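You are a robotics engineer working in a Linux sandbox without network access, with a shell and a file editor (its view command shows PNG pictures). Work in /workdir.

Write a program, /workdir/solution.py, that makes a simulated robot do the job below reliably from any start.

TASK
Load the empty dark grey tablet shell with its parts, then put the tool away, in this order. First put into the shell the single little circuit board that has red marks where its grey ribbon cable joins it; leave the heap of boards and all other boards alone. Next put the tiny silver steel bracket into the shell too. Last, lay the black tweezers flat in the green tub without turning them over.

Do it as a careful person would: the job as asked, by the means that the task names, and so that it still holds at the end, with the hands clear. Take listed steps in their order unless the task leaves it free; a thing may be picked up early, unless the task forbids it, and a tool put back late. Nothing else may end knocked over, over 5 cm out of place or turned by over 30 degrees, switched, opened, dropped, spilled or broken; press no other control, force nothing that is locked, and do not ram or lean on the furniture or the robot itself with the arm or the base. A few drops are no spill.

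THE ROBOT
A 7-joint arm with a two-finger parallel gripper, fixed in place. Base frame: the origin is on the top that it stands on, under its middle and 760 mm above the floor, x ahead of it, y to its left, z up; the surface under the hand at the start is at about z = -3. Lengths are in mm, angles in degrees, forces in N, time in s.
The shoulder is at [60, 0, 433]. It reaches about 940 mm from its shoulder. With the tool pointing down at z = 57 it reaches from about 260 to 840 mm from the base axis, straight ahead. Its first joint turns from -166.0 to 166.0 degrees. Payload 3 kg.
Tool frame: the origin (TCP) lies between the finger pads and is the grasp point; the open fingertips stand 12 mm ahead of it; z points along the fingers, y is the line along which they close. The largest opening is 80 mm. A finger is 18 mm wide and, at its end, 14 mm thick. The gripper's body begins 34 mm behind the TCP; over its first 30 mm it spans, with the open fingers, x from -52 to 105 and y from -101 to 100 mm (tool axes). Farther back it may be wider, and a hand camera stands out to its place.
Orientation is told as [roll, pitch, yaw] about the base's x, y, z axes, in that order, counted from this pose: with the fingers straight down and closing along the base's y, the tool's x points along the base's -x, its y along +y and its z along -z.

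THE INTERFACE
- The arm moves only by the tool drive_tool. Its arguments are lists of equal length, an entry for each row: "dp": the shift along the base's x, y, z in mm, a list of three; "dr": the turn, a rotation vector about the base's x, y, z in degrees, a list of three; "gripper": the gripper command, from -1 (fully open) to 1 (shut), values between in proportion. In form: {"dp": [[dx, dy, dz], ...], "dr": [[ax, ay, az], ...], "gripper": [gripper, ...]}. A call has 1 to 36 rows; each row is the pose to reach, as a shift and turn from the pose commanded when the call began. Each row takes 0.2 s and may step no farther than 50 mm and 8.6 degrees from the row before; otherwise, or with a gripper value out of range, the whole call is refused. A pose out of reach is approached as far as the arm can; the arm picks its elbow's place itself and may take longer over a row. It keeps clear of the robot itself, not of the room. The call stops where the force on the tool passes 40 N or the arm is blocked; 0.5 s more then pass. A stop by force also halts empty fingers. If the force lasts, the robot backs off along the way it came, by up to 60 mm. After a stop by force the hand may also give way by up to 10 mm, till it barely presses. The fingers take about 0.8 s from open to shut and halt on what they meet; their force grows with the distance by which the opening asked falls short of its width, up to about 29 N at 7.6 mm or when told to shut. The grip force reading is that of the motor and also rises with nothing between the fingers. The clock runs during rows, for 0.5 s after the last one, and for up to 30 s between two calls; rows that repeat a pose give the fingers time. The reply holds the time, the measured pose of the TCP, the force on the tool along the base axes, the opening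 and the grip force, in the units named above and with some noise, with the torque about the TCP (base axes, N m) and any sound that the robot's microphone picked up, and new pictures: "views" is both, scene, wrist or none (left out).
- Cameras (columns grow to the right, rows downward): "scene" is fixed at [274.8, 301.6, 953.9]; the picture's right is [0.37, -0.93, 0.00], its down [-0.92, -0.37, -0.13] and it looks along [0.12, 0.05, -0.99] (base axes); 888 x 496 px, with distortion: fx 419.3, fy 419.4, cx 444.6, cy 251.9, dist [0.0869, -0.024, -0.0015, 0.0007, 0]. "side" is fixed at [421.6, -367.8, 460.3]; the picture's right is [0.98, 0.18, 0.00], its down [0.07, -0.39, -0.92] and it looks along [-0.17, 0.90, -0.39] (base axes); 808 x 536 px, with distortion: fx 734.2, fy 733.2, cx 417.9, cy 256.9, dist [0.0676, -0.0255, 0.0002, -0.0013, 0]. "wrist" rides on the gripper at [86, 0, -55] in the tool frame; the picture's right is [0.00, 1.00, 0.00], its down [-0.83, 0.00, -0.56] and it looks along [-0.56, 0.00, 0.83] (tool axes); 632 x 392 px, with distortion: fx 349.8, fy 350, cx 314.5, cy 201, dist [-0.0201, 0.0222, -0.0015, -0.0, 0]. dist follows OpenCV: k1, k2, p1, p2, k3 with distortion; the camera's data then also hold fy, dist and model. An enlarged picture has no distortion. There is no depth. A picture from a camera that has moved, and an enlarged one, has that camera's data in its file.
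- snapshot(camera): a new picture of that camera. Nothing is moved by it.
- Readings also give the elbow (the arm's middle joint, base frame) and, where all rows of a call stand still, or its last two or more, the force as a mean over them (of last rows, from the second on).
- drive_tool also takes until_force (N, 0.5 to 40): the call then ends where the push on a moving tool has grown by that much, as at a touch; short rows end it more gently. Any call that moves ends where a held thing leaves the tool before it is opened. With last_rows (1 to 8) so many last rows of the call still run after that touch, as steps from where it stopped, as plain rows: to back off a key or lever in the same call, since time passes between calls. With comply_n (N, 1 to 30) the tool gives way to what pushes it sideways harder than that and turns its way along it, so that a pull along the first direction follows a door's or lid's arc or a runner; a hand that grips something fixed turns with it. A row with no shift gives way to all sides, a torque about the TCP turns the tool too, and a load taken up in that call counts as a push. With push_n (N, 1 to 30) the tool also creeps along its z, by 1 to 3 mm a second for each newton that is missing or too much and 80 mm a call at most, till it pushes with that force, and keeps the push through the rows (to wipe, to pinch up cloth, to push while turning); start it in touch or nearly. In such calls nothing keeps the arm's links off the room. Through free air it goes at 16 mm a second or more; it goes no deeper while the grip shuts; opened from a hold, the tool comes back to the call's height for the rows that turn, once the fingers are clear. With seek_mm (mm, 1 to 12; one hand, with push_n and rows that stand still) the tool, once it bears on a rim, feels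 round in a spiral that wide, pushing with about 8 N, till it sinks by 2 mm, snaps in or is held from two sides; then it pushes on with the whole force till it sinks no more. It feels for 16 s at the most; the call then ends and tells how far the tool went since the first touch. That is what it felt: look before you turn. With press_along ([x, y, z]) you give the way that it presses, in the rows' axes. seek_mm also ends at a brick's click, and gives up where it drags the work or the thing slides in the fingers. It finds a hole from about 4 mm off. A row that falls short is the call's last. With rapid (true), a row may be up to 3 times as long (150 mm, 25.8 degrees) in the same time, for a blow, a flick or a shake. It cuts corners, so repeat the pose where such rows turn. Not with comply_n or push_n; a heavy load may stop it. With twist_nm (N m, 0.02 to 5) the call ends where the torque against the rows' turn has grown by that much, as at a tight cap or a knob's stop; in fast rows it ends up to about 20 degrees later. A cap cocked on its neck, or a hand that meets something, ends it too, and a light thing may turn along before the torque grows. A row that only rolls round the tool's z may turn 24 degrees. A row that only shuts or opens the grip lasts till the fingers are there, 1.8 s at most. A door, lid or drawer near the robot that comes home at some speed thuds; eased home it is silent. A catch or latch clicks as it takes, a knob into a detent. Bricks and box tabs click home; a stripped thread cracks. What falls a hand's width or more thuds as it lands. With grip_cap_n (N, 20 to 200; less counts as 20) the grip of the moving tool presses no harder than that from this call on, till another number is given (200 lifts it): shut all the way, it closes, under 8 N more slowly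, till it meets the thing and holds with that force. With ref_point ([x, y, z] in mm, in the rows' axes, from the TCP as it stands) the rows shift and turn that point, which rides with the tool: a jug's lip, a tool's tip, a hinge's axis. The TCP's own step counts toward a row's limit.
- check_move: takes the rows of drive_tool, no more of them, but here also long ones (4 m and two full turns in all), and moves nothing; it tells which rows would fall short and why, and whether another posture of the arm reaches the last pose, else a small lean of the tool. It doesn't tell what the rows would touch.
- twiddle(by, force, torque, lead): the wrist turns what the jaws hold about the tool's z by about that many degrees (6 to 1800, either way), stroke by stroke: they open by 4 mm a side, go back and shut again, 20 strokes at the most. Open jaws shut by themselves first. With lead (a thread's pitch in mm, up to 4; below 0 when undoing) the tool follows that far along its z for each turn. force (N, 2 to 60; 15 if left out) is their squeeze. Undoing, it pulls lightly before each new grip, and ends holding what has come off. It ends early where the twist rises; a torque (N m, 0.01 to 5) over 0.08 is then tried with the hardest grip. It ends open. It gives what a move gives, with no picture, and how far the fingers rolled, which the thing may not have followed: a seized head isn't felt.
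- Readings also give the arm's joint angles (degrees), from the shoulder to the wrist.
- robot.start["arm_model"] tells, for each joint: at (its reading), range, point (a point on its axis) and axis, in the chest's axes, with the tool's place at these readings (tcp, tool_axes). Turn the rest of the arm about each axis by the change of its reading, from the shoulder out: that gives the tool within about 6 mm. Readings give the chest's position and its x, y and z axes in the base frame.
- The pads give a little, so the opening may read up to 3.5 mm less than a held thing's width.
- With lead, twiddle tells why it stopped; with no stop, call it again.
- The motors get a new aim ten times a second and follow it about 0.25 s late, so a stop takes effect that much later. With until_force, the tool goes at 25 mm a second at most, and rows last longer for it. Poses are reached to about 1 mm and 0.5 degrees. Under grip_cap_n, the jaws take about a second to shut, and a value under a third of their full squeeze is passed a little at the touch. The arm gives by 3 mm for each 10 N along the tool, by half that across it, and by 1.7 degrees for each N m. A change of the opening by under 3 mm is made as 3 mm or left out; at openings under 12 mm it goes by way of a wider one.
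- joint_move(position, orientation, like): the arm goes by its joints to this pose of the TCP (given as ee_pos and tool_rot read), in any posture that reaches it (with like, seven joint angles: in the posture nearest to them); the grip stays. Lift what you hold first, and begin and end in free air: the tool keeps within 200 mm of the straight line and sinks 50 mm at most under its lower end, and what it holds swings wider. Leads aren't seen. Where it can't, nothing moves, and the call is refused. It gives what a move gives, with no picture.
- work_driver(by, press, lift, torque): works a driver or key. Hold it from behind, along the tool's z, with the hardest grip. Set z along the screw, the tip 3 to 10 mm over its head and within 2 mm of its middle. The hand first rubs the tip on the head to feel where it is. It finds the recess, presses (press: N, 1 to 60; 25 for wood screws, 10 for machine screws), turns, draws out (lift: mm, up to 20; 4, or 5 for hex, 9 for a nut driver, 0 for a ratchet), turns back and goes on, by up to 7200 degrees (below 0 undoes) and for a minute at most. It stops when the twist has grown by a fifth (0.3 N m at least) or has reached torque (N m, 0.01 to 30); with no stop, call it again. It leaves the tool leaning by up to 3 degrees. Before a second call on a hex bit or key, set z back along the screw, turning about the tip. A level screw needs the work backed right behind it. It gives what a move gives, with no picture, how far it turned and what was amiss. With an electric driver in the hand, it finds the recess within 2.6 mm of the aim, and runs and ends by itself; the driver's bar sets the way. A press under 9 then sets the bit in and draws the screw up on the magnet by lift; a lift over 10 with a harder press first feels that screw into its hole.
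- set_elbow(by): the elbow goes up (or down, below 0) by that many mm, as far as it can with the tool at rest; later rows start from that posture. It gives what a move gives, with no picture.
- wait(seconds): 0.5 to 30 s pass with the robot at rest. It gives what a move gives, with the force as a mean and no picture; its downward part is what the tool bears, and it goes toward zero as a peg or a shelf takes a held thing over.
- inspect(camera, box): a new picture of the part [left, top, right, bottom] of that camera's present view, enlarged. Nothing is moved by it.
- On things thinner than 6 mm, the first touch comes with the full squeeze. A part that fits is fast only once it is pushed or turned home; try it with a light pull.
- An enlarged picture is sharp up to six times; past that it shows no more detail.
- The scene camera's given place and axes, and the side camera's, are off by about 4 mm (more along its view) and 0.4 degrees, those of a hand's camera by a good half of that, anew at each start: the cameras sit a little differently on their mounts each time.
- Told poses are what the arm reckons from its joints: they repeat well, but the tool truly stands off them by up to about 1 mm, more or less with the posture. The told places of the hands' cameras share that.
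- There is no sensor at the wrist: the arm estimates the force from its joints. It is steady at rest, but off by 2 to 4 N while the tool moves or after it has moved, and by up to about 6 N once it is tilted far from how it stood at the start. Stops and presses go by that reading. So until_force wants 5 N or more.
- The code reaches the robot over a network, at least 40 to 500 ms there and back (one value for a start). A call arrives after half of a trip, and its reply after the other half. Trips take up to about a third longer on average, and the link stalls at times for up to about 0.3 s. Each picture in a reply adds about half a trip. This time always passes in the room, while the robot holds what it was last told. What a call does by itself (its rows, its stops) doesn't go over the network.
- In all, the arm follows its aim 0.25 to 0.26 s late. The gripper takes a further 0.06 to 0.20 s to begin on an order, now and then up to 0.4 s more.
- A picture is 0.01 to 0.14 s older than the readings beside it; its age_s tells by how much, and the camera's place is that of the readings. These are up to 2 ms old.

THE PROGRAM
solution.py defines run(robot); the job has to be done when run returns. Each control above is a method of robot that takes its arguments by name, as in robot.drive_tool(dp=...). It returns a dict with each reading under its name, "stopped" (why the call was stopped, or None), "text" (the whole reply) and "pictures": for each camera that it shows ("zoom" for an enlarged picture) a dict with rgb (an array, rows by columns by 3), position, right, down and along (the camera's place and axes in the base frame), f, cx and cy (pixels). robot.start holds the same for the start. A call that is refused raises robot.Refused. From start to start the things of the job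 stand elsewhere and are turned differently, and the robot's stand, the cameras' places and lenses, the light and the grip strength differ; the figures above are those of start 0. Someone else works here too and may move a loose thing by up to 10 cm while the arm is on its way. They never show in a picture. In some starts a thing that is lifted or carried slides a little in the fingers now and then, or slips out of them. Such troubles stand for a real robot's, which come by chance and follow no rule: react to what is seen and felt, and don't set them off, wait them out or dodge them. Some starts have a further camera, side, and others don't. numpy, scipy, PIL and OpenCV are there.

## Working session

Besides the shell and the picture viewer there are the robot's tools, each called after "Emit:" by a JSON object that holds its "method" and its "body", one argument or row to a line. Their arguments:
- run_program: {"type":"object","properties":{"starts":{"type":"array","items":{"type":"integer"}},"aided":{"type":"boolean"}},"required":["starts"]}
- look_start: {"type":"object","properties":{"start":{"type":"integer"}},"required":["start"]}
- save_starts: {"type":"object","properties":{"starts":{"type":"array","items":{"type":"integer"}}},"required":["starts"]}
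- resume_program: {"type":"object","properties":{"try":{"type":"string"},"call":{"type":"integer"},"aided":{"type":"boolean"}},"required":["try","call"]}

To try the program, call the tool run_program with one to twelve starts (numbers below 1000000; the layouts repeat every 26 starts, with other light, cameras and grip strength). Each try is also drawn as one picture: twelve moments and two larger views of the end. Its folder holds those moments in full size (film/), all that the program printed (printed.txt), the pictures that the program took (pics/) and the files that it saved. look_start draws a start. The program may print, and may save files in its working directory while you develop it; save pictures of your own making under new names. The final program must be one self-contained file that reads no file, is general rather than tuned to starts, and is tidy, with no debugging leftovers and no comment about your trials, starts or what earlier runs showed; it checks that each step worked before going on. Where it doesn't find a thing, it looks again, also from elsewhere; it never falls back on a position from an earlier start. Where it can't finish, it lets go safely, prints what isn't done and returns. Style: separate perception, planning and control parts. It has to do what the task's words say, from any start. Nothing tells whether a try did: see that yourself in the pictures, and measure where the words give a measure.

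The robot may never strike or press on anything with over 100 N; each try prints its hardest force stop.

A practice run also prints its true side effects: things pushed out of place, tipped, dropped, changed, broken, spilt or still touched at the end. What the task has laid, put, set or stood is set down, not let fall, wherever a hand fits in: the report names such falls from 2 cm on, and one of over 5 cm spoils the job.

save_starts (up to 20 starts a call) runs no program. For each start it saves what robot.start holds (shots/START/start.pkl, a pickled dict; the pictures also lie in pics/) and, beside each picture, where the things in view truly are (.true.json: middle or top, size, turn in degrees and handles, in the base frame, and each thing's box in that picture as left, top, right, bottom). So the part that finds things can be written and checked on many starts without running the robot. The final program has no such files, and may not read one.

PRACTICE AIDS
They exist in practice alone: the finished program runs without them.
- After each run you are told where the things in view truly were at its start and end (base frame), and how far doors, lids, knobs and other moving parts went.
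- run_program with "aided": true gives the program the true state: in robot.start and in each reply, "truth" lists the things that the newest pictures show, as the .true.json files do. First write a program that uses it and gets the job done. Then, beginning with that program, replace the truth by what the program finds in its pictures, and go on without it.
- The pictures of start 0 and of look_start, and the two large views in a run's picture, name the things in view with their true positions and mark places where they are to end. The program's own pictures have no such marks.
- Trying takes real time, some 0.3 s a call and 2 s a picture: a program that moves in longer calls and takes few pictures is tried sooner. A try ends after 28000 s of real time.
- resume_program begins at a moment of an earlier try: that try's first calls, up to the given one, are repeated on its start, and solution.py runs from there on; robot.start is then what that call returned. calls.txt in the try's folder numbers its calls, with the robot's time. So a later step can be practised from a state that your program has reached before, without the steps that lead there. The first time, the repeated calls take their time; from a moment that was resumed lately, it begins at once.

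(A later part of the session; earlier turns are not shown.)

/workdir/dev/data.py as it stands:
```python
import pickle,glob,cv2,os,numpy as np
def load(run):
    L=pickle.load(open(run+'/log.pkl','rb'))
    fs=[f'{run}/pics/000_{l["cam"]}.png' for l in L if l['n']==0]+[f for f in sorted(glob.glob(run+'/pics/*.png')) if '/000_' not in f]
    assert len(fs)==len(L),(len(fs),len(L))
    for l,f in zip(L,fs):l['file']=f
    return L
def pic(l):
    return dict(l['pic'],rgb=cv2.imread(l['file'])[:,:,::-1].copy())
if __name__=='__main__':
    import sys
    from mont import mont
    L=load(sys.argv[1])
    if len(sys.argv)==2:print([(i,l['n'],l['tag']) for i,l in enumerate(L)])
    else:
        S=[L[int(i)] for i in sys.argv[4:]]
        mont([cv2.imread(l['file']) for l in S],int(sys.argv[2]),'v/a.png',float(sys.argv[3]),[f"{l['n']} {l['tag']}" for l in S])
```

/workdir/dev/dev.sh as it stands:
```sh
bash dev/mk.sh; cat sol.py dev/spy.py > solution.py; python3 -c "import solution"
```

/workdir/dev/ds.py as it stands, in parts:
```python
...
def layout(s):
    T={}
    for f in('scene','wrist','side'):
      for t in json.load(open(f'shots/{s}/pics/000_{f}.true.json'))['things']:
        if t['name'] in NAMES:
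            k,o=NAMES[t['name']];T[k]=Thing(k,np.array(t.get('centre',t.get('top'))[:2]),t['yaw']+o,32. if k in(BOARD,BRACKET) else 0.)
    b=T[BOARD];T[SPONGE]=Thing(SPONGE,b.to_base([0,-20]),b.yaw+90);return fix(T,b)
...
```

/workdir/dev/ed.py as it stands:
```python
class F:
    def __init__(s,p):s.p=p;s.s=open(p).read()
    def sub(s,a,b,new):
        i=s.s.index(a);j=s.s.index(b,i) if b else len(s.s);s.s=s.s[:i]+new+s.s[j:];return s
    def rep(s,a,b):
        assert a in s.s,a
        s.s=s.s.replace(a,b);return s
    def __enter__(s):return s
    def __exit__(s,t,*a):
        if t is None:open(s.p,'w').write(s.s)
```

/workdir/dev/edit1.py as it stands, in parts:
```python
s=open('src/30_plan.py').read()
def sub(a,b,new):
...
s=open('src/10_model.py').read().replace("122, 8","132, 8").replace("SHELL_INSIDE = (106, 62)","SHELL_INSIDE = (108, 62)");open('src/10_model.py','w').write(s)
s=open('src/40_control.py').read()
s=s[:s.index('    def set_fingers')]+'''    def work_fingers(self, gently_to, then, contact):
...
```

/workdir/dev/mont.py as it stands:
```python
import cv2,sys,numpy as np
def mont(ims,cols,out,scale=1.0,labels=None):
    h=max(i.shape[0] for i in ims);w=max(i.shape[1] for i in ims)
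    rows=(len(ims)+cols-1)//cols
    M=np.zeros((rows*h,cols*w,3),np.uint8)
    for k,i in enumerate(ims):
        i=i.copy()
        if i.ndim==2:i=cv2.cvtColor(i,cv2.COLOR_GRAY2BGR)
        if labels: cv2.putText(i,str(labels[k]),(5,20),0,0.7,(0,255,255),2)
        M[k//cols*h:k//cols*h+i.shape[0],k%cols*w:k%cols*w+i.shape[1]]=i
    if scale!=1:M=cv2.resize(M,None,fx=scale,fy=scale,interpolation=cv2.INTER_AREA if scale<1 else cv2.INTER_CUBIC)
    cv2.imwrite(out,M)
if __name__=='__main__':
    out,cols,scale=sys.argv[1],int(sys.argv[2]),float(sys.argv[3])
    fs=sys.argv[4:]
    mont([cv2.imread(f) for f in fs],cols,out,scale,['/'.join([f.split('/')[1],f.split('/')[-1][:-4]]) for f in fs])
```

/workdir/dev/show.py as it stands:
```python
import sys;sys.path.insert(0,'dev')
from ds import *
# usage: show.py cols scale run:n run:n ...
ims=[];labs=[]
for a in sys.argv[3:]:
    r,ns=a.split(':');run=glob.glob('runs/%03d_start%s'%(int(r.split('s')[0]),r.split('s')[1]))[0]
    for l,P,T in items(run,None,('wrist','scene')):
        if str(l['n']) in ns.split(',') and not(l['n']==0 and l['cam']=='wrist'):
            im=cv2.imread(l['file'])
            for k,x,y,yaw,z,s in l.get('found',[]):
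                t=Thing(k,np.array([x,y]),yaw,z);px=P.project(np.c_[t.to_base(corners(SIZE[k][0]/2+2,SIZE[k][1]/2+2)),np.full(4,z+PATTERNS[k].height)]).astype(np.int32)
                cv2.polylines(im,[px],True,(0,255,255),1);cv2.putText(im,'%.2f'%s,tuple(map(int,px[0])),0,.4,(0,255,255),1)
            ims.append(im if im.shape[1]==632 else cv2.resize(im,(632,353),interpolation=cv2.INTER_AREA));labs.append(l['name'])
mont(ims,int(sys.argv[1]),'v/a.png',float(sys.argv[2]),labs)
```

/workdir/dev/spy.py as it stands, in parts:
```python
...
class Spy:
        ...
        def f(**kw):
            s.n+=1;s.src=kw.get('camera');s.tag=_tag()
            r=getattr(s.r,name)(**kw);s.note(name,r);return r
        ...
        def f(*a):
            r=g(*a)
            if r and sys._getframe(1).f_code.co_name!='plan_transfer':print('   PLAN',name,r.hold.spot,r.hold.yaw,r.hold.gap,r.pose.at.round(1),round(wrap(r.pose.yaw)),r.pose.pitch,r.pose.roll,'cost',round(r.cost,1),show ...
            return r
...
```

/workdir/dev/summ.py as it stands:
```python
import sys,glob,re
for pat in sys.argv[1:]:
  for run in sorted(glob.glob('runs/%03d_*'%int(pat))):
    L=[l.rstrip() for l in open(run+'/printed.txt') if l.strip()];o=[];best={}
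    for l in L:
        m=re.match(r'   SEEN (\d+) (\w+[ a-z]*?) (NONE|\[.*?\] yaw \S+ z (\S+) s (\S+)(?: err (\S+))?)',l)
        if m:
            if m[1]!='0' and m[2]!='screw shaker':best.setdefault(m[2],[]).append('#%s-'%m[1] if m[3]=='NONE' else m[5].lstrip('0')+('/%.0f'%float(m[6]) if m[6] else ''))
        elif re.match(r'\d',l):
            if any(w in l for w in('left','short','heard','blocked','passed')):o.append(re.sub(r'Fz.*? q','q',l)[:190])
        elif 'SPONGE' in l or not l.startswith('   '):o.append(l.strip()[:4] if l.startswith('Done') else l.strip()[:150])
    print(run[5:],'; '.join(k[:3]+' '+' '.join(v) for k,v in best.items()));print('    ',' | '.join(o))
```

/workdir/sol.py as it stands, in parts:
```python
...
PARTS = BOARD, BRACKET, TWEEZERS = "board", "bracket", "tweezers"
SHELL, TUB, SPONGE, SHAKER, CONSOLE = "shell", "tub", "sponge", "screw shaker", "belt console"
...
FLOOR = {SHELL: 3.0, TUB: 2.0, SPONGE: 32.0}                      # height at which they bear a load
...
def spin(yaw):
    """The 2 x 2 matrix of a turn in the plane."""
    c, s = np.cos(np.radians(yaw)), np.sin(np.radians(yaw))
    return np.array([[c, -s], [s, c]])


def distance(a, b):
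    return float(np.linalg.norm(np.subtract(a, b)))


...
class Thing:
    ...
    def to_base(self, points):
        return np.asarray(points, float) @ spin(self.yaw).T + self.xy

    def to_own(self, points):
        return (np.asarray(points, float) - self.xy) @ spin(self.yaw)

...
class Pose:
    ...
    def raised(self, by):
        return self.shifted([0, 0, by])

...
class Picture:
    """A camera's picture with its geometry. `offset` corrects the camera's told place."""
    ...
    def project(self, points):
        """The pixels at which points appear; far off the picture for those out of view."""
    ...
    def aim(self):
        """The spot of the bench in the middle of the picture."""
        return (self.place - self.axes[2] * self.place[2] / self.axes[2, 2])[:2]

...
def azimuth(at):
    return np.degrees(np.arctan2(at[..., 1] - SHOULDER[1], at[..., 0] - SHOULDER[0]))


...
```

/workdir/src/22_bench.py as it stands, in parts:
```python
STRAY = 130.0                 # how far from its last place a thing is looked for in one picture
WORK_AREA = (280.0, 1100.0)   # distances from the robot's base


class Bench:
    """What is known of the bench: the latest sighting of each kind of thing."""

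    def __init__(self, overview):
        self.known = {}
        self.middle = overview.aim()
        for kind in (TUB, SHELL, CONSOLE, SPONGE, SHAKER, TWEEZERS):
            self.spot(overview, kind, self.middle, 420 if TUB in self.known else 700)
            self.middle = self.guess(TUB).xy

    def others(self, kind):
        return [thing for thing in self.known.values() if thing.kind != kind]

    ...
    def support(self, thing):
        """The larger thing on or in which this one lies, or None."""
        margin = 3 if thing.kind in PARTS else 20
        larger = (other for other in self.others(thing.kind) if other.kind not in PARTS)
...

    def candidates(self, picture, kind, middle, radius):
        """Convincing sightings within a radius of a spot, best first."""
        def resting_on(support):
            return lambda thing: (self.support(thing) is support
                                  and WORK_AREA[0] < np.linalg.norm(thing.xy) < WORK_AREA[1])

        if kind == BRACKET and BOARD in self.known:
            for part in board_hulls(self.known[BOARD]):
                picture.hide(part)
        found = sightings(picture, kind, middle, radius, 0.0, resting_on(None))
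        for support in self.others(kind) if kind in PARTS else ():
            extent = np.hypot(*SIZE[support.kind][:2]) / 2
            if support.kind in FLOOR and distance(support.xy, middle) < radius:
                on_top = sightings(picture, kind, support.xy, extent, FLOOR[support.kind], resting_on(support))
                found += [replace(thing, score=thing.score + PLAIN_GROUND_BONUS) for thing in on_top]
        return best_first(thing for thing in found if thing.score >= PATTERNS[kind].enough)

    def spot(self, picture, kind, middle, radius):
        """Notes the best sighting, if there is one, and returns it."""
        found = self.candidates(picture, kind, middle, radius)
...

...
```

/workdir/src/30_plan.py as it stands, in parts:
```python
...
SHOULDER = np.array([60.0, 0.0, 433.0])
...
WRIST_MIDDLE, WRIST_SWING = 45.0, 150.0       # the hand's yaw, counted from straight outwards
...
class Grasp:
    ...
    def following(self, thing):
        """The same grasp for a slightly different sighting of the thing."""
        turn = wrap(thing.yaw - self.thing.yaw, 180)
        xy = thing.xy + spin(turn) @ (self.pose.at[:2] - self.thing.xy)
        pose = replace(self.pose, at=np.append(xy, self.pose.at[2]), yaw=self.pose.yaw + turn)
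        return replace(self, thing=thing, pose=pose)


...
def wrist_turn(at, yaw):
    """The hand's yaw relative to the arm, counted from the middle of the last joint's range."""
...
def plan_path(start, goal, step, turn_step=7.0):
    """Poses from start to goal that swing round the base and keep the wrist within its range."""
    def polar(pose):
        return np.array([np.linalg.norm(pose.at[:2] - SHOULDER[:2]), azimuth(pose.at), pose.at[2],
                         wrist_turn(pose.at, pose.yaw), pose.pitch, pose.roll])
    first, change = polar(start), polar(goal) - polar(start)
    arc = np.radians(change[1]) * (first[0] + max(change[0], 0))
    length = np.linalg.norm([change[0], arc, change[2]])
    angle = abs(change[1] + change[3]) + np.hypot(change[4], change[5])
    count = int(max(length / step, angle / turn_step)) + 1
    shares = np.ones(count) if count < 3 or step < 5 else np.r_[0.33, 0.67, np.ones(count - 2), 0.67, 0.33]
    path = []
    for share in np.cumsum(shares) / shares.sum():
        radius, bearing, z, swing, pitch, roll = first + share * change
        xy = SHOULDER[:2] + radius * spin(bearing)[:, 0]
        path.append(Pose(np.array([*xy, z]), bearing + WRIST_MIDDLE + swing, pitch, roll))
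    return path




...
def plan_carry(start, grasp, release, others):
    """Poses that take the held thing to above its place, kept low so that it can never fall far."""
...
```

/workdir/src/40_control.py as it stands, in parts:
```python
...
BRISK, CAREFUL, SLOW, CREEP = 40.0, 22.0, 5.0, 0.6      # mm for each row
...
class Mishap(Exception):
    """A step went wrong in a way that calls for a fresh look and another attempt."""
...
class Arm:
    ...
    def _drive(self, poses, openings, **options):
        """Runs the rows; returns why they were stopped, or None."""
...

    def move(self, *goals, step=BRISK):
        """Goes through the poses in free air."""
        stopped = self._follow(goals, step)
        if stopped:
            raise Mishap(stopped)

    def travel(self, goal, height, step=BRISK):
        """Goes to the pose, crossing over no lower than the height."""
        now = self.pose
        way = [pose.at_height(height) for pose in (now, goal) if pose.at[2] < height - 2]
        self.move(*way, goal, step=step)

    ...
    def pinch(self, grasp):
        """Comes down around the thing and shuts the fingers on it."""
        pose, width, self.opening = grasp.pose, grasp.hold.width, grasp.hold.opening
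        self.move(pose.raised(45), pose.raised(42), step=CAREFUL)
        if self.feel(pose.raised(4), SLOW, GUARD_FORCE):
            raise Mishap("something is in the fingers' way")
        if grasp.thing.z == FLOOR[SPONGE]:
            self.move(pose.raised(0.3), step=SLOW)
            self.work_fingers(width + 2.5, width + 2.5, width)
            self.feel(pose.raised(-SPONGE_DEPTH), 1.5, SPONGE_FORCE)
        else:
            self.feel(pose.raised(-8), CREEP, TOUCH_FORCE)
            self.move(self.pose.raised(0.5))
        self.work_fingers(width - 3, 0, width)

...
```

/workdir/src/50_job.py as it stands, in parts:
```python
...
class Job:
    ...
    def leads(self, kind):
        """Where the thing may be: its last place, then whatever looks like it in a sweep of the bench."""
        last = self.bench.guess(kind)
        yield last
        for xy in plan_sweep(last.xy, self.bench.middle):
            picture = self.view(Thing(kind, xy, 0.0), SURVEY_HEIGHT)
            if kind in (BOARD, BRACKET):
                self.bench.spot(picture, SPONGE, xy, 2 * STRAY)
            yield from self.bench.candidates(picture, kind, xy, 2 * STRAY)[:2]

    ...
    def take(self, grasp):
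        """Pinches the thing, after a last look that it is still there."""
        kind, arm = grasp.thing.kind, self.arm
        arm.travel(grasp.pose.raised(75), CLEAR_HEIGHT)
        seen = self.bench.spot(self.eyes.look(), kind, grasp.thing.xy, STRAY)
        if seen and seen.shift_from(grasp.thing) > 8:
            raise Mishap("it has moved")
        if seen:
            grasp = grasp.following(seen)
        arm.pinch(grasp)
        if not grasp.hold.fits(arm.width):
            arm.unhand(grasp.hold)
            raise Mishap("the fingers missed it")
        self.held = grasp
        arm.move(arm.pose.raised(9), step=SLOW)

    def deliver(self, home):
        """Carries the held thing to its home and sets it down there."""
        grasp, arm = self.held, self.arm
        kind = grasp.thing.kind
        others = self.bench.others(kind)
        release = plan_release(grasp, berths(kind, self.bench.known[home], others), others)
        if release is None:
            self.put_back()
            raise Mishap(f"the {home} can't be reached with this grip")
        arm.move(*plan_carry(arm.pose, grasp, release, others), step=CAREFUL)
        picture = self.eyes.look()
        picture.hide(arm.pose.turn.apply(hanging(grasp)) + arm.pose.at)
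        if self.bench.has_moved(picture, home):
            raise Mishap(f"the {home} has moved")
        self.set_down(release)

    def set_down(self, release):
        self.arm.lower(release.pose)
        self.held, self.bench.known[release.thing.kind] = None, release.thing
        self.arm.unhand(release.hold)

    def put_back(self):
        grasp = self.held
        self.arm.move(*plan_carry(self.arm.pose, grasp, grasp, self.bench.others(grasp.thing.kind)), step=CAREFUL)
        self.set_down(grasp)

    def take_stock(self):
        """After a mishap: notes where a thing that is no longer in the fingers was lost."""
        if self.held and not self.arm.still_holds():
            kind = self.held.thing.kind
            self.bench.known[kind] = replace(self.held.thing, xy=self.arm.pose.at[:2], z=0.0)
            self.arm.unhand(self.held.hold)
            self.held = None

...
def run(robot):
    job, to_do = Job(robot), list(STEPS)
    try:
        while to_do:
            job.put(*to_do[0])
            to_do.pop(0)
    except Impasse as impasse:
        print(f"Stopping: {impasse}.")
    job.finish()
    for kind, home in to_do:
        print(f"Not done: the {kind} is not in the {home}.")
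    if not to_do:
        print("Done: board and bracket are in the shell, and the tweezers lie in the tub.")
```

```bash
cd /workdir && python3 dev/summ.py 14
```

```text
014_start0 she .75/6 .74/6 .77/5 .77/5; spo .60/5 .61/6; boa 1.07/2 1.22/2 1.18/3 1.25/3; bra .84/3 .76/3 .83/2 .81/3; tub .90/4 .85/3 .83/3 .90/4; twe #54- #56- #58- .73/5 .90/4 .69/3 1.04/6
     Done | CPU 60
014_start10 she .70/2 .65/2 .64/1 .67/1 .76/1 .76/1 .77/1 .74/2 .76/1 .75/1 .76/3; spo .59/2 .59/5; boa 1.17/1 1.20/1 1.20/1 1.19/1; bra .71/1 .67/1 .80/1 .76/1; tub .91/2 .91/2 .90/2 .91/2 .91/2 .91/2 .91/2; twe .93/2 .65/27 .93/2 .64/28 .93/1 .65/27 .94/1 .65/26 .93/1 .65/28 .94/2 .65/28 .93/1 .66/28
     Another attempt for the tweezers: it has moved | Another attempt for the tweezers: it has moved | Another attempt for the tweezers: it has moved | Another attempt for the tweezers: it has moved | Another attempt for the tweezers: it has moved | Another attempt for the tweezers: it has moved | Another attempt for the tweezers: it has moved | Stopping: the tweezers won't go into the tub. | Not done: the tweezers is not in the tub. | CPU 75
014_start4 she .73/4 .67/3 .63/1 .68/3 .48/3 .49/3 .81/5; spo .57/4 .59/7 .50/10 .57/10 .56/7 .60/6 .56/11; boa 1.19/1 1.20/1 1.24/1 1.21/2; bra .65/1 .65/2 .72/2 .88/2; tub .87/4 .86/4; twe #54- #56- #58- #60- #62- .72/368 #66- #68- #70- #72- .65/492 #76- .95/4 .92/4 .72/3 1.03/4
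     Done | CPU 88
014_start5 she .78/4 .78/4 .79/4 .77/4 .75/4; spo .59/3 .66/2; boa 1.22/1 1.21/2 1.24/0 1.17/1; bra .76/1 1.07/1 .76/2 .83/1; tub .83/3 .83/3; twe .92/3 .75/2 1.04/2
     Done | CPU 48
014_start6 she .75/4 .72/4 .72/4 .71/4 .79/4 .75/6; spo .62/2 .69/6; boa 1.14/2 1.23/1 1.05/1 1.11/1; bra .94/1 1.04/0 .96/1 1.03/2; tub .95/3 .93/3; twe #54- #56- #58- #60- .90/2 .91/2 .67/2 1.04/4
     Done | CPU 59
014_start7 she .61/4; spo #4- #6- #8- #10- #12- #14- #16- #18- #20- #22- #24- #26-; boa #4- #6- #8- #10- #12- #14- #16- #18- #20- #22- #24- #26-; bra #4- #6- #8-
     1 locate.view.travel shell 12.6 [-88.3, 406.2, 243.3] [0, 0, 10] q 143 -209  ['out of reach, approached as far as the arm can: row 3 (row 3: joint 7 at its end (1 is at the shoulder); short  | 3 locate.view.travel board 14.4 [-87.6, 409.5, 241.7] [0, 0, 10] q 142 -209  ['out of reach, approached as far as the arm can: row 1 (row 1: joint 2, 7 at its end (1 is at the shoulder); sho | 5 locate.view.travel board 16.6 [-87.1, 410.5, 241.5] [0, 0, 10] q 142 -209  ['out of reach, approached as far as the arm can: row 1 (row 1: joint 2, 7 at its end (1 is at the shoulder); sho | 7 locate.view.travel board 19.1 [-81.7, 427.8, 235.3] [0, 0, 8] q 140 -209  ['out of reach, approached as far as the arm can: row 2 (row 2: joint 2, 7 at its end (1 is at the shoulder); shor | 9 locate.leads.view.travel board 21.6 [-80.4, 428.9, 236.2] [0, 0, 8] q 140 -209  ['out of reach, approached as far as the arm can: row 1 (row 1: joint 7 at its end (1 is at the shoulder); s | 11 locate.leads.view.travel board 26.6 [-80.9, 429.0, 236.0] [0, 0, 8] q 140 -209  ['out of reach, approached as far as the arm can: row 1 (row 1: joint 7 at its end (1 is at the shoulder);  | 13 locate.leads.view.travel board 30.7 [-79.7, 429.8,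 235.6] [0, 0, 8] q 140 -209  ['out of reach, approached as far as the arm can: row 1 (row 1: joint 7 at its end (1 is at the shoulder);  | 15 locate.leads.view.travel board 35.0 [-79.8, 429.9, 235.8] [0, 0, 8] q 140 -209  ['out of reach, approached as far as the arm can: row 2 (row 2: joint 2, 7 at its end (1 is at the shoulder | 17 locate.leads.view.travel board 38.6 [-78.3, 429.3, 235.6] [0, -1, 8] q 140 -209  ['out of reach, approached as far as the arm can: row 1 (row 1: joint 2, 7 at its end (1 is at the shoulde | 19 locate.leads.view.travel board 43.1 [-76.6, 431.4, 236.8] [0, -1, 8] q 139 -209  ['out of reach, approached as far as the arm can: row 1 (row 1: joint 2, 7 at its end (1 is at the shoulde | 21 locate.leads.view.travel board 46.6 [-73.0, 430.6, 236.5] [0, -1, 7] q 140 -209  ['out of reach, approached as far as the arm can: row 1 (row 1: joint 2, 7 at its end (1 is at the shoulde | 23 locate.leads.view.travel board 49.9 [-70.5, 432.1, 236.4] [0, -1, 7] q 140 -208  ['out of reach, approached as far as the arm can: row 1 (row 1: joint 7 at its end (1 is at the shoulder); | 25 locate.leads.view.travel board 53.0 [-68.8, 433.4, 237.2] [0, -1, 7] q 140 -209  ['out of reach, approached as far as the arm can: row 1 (row 1: joint 7 at its end (1 is at the shoulder); | Stopping: the board can't be found. | Not done: the board is not in the shell. | Not done: the bracket is not in the shell. | Not done: the tweezers is not in the tub. | CPU 40
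```

```bash
cd /workdir && sed -i "s/print('    ',' | '.join(o))/print('    ',' | '.join(o)[:900])/" dev/summ.py && cat > dev/t1.py <<'E'
from ds import *
for s in range(26):
    d=pickle.load(open(f'shots/{s}/start.pkl','rb'));q=np.array(d['joint angles']);az=azimuth(np.array(d['ee_pos']))
    print(s,np.round(d['ee_pos']).astype(int),round(az),q.round().astype(int),'off',round(q[6]-az+d['tool_rot'][2]),np.round(d['elbow']).astype(int))
print(d['arm_model'])
E
python3 dev/t1.py; python3 dev/show.py 3 0.75 14s10:54,56 14s4:62,64,72,46
```

```text
0 [ 34 447 307] 93 [ 56  -7  38 146   7  40  88] off -5 [ 32  48 755]
1 [-222 -355  253] -128 [-125    2   -3  146    0   31 -129] off 0 [  2 -75 746]
2 [207 487 275] 73 [ 73   7   0 135   0  38  73] off 0 [ 95 116 736]
3 [ 228 -506  323] -72 [-71   6  -1 129   0  46 -72] off 0 [  96 -107  739]
4 [ 77 488 249] 88 [ 92   8  -4 140   1  32  87] off -1 [ 61 124 735]
5 [412 148 314] 23 [ 20 -18   2 157   1  41  22] off -1 [ 41  -4 759]
6 [497 252 271] 30 [ 29   7   1 136   0  37  30] off 0 [165  60 737]
7 [-147  375  250] 119 [  26   55   89  145  -69   62 -195] off -314 [259 187 613]
8 [ 23 376 280] 96 [ 63 -16  36 159  16  35  84] off -11 [  7   2 755]
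9 [174 520 275] 78 [ 76  11   1 130   0  39  78] off 0 [ 91 135 729]
10 [447 149 262] 21 [ 18  -5   3 153   0  31  21] off 0 [113  22 755]
11 [  59 -379  292] -90 [-90 -15   0 159   0  36 -90] off 0 [ 60   3 760]
12 [ 210 -394  231] -69 [-69   2   0 152   0  26 -69] off 0 [ 92 -85 747]
13 [-84 526 262] 105 [130  15 -24 128  10  38  98] off -7 [-13 141 719]
14 [280 361 324] 59 [ 57 -12   2 150   0  42  58] off 0 [ 66  13 759]
15 [ 68 540 271] 89 [ 98  12  -9 129   3  39  87] off -2 [ 52 147 725]
16 [386 294 276] 42 [ 40  -3   2 149   0  34  42] off 0 [108  44 753]
17 [152 455 319] 79 [ 76  -5   3 142   0  42  78] off 0 [ 70  56 755]
18 [ 23 558 264] 94 [119  17 -26 125  12  40  86] off -8 [ 11 160 713]
19 [ 438 -278  310] -36 [-36  -3   0 142   0  41 -36] off 0 [114 -39 753]
20 [537 -95 265] -11 [-50   7  38 140  -7  35  -6] off 5 [165 -45 739]
21 [323 361 233] 54 [ 53   5   1 148   0  28  54] off 0 [124  87 741]
22 [167 438 282] 76 [ 74  -2   2 146   0  36  76] off 0 [ 76  69 752]
23 [ 151 -398  249] -77 [-77  -3   0 155   0  29 -77] off 0 [ 74 -62 753]
24 [135 453 276] 81 [ 80   0   1 145   0  35  80] off 0 [ 74  81 749]
25 [ 322 -308  290] -50 [-49 -10  -1 154   0  36 -49] off 0 [ 75 -19 759]
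{'at': [-48.6, -10.35, -1.04, 154.3, -0.29, 36.1, -49.32], 'range': [[-164.0, 164.0], [-99.0, 99.0], [-164.0, 164.0], [6.0, 174.0], [-164.0, 164.0], [-33.0, 179.0], [-209.0, 119.0]], 'point': [[60.0, 0.0, 0.0], [60.0, 0.0, 0.0], [22.4, 42.6, 310.9], [75.0, -19.3, 325.7], [265.2, -241.7, 63.8], [265.2, -241.7, 63.8], [322.5, -308.4, -43.3]], 'axis': [[0.0, 0.0, 1.0], [0.7501, 0.6613, 0.0], [-0.1189, 0.1348, 0.9837], [0.7618, 0.6478, 0.0033], [0.3833, -0.4466, -0.8085], [0.7591, 0.6509, 0.0003], [-0.0003, 0.0008, -1.0]], 'slides': [False, False, False, False, False, False, False], 'tcp': [322.4, -308.3, -143.3], 'tool_axes': [[-1.0, 0.0012, 0.0003], [0.0012, 1.0, 0.0008], [-0.0003, 0.0008, -1.0]]}
```

View /workdir/v/a.png

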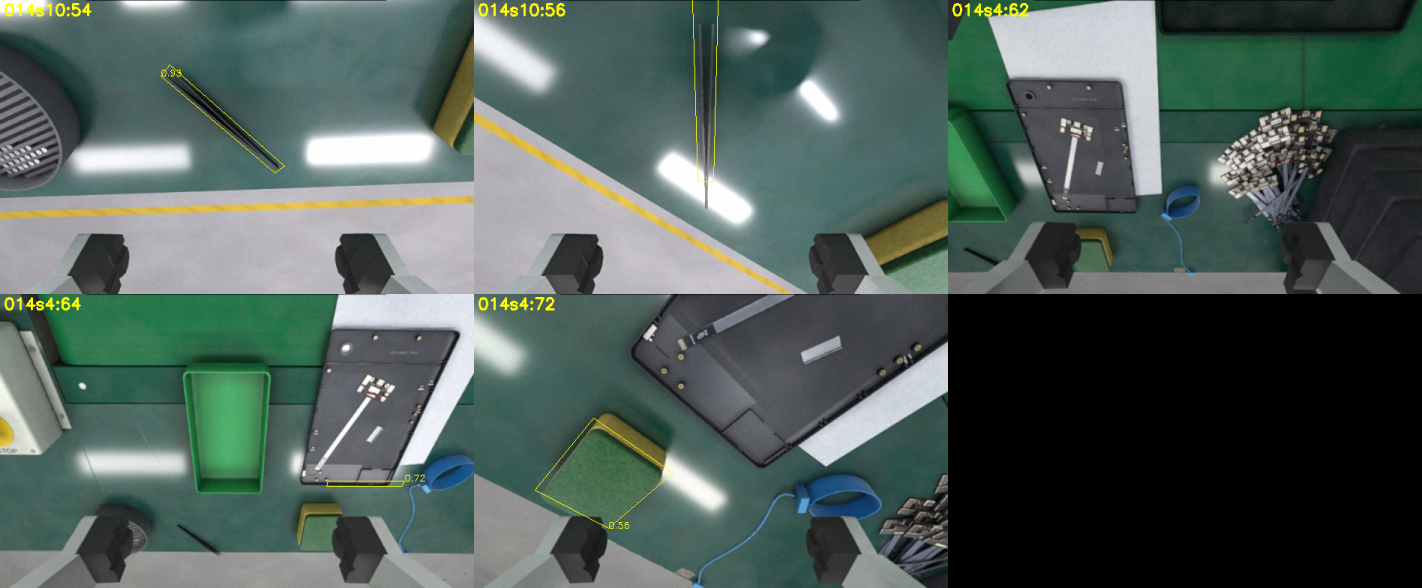

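```bash
cd /workdir && cat > dev/t1.py <<'E'
from ds import *
d=pickle.load(open('shots/0/start.pkl','rb'))['pictures'];b=layout(0)[BOARD]
S,D=Picture(d['scene']),Picture(d['side'])
def back(P,px,z):return optimize.least_squares(lambda xy:P.project([*xy,z])-px,[100,600]).x
xy=back(D,(437,192),0);h=optimize.least_squares(lambda z:D.project([*xy,z[0]])[1]-88,[100]).x[0];print(b.to_own(xy),h)
for p in((445,88),(248,112),(172,85),(340,70)):print(b.to_own(back(D,p,h)).round())
E
python3 dev/t1.py; grep -h "SEEN 0 tw" runs/014*/printed.txt
```

```text
[-446.26912653  149.24063125] 205.96469137032668
[-439.  160.]
[-445. -231.]
[-748. -256.]
[-734.   99.]
   SEEN 0 tweezers NONE 
   SEEN 0 tweezers [560.3 474.5] yaw -93 z 0.0 s 0.86 err 4.7 [0.71, 0.7]
   SEEN 0 tweezers [315.9 454.4] yaw -45 z 3.0 s 0.66 err 333.5 [0.63]
   SEEN 0 tweezers [515.1 192.6] yaw 110 z 0.0 s 0.88 err 5.6 [0.65, 0.63]
   SEEN 0 tweezers [351.6  71.5] yaw -134 z 0.0 s 0.69 err 493.7 [0.65]
   SEEN 0 tweezers [484.6 512.9] yaw -18 z 0.0 s 0.79 err 4.8 [0.64]
```

```bash
cd /workdir && cat > dev/e.py <<'E'
import sys;sys.path.insert(0,'dev')
from ed import F
with F('src/22_bench.py') as f:
    f.sub('WORK_AREA =','\n\n\nclass Bench','''IN_REACH = (280.0, 1100.0)    # distances from the robot's base
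WORK_RADIUS = 450.0           # around the tub; farther off stand the tall trays
SUPPORTS = {BOARD: (SPONGE, SHELL), BRACKET: (SPONGE, SHELL), TWEEZERS: (TUB,)}''')
    f.rep('420 if TUB in','WORK_RADIUS if TUB in')
    f.sub('            return lambda thing: (self.support','\n\n        if kind == BRACKET','''            return lambda thing: (self.support(thing) is support and distance(thing.xy, self.middle) < self.radius
                                  and IN_REACH[0] < np.linalg.norm(thing.xy) < IN_REACH[1])''')
    f.sub('        self.middle = overview.aim()','\n    def others','''        self.middle, self.radius = overview.aim(), 700.0
        for kind in (TUB, SHELL, CONSOLE, SPONGE, SHAKER, TWEEZERS):
            self.spot(overview, kind, self.middle, self.radius)
            if TUB in self.known:
                self.middle, self.radius = self.known[TUB].xy, WORK_RADIUS
''')
    f.rep('for support in self.others(kind) if kind in PARTS else ():','for support in self.others(kind):')
    f.rep('support.kind in FLOOR and','support.kind in SUPPORTS.get(kind, ()) and')
with F('src/30_plan.py') as f:
    f.rep('''        return np.array([np.linalg.norm(pose.at[:2] - SHOULDER[:2]), azimuth(pose.at), pose.at[2],
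                         wrist_turn(pose.at, pose.yaw), pose.pitch, pose.roll])
''','''        swing = wrist_turn(pose.at, pose.yaw)
        lean = spin(swing) @ (pose.roll, pose.pitch)
        return np.array([distance(pose.at[:2], SHOULDER[:2]), azimuth(pose.at), pose.at[2], swing, *lean])

''')
    f.rep('''        radius, bearing, z, swing, pitch, roll = first + share * change
''','''        radius, bearing, z, swing, *lean = first + share * change
        roll, pitch = spin(-swing) @ lean
''')
with F('src/40_control.py') as f:
    f.rep('''    def move(self''','''    def limber_up(self):
        """Turns the last joint to the middle of its range and raises the elbow, whatever the first posture."""
        pose, turn = self.pose, self.reading["joint angles"][6] + WRIST_MIDDLE
        rows = [replace(pose, yaw=pose.yaw + share * turn) for share in np.linspace(0, 1, 2 + int(abs(turn) / 7))]
        self._drive(rows, [self.opening] * len(rows))
        self.reading = self.robot.set_elbow(by=200)

    def move(self''')
    f.rep('''        self.move(pose.raised(45), pose.raised(42), step=CAREFUL)
''','''        self.move(pose.raised(45), pose.raised(42), step=CAREFUL)
        self.check_at(pose.raised(42))
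''')
    f.rep('''    def travel(self''','''    def check_at(self, pose):
        if distance(self.pose.at, pose.at) > 6:
            raise Mishap("the arm fell short")

    def travel(self''')
with F('src/50_job.py') as f:
    f.rep('''        yield last
''','''        if last.score > 0:
            yield last
''')
    f.rep('''        if seen and seen.shift''','''        if seen and kind == TWEEZERS:           # from straight above, their thin ends can't be made out
            seen = replace(seen, xy=seen.to_base([seen.to_own(grasp.thing.xy)[0], 0]))
        if seen and seen.shift''')
    f.rep('''        arm.move(*plan_carry(arm.pose, grasp, release, others), step=CAREFUL)
''','''        self.carry(release)
''')
    f.rep('''    def set_down(''','''    def carry(self, release):
        path = plan_carry(self.arm.pose, self.held, release, self.bench.others(release.thing.kind))
        self.arm.move(*path, step=CAREFUL)
        self.arm.check_at(path[-1])

    def set_down(''')
    f.sub('        grasp = self.held\n        self.arm.move','\n    def take_stock','''        self.carry(self.held)
        self.set_down(self.held)
''')
    f.rep('''    try:
        while to_do''','''    job.arm.limber_up()
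    try:
        while to_do''')
with F('src/30_plan.py') as f:
    f.rep('return replace(self, thing=thing, pose=pose)','return replace(self, thing=replace(self.thing, xy=thing.xy, yaw=self.thing.yaw + turn), pose=pose)')
E
python3 dev/e.py; bash dev/dev.sh
```

```text
(no output)
```

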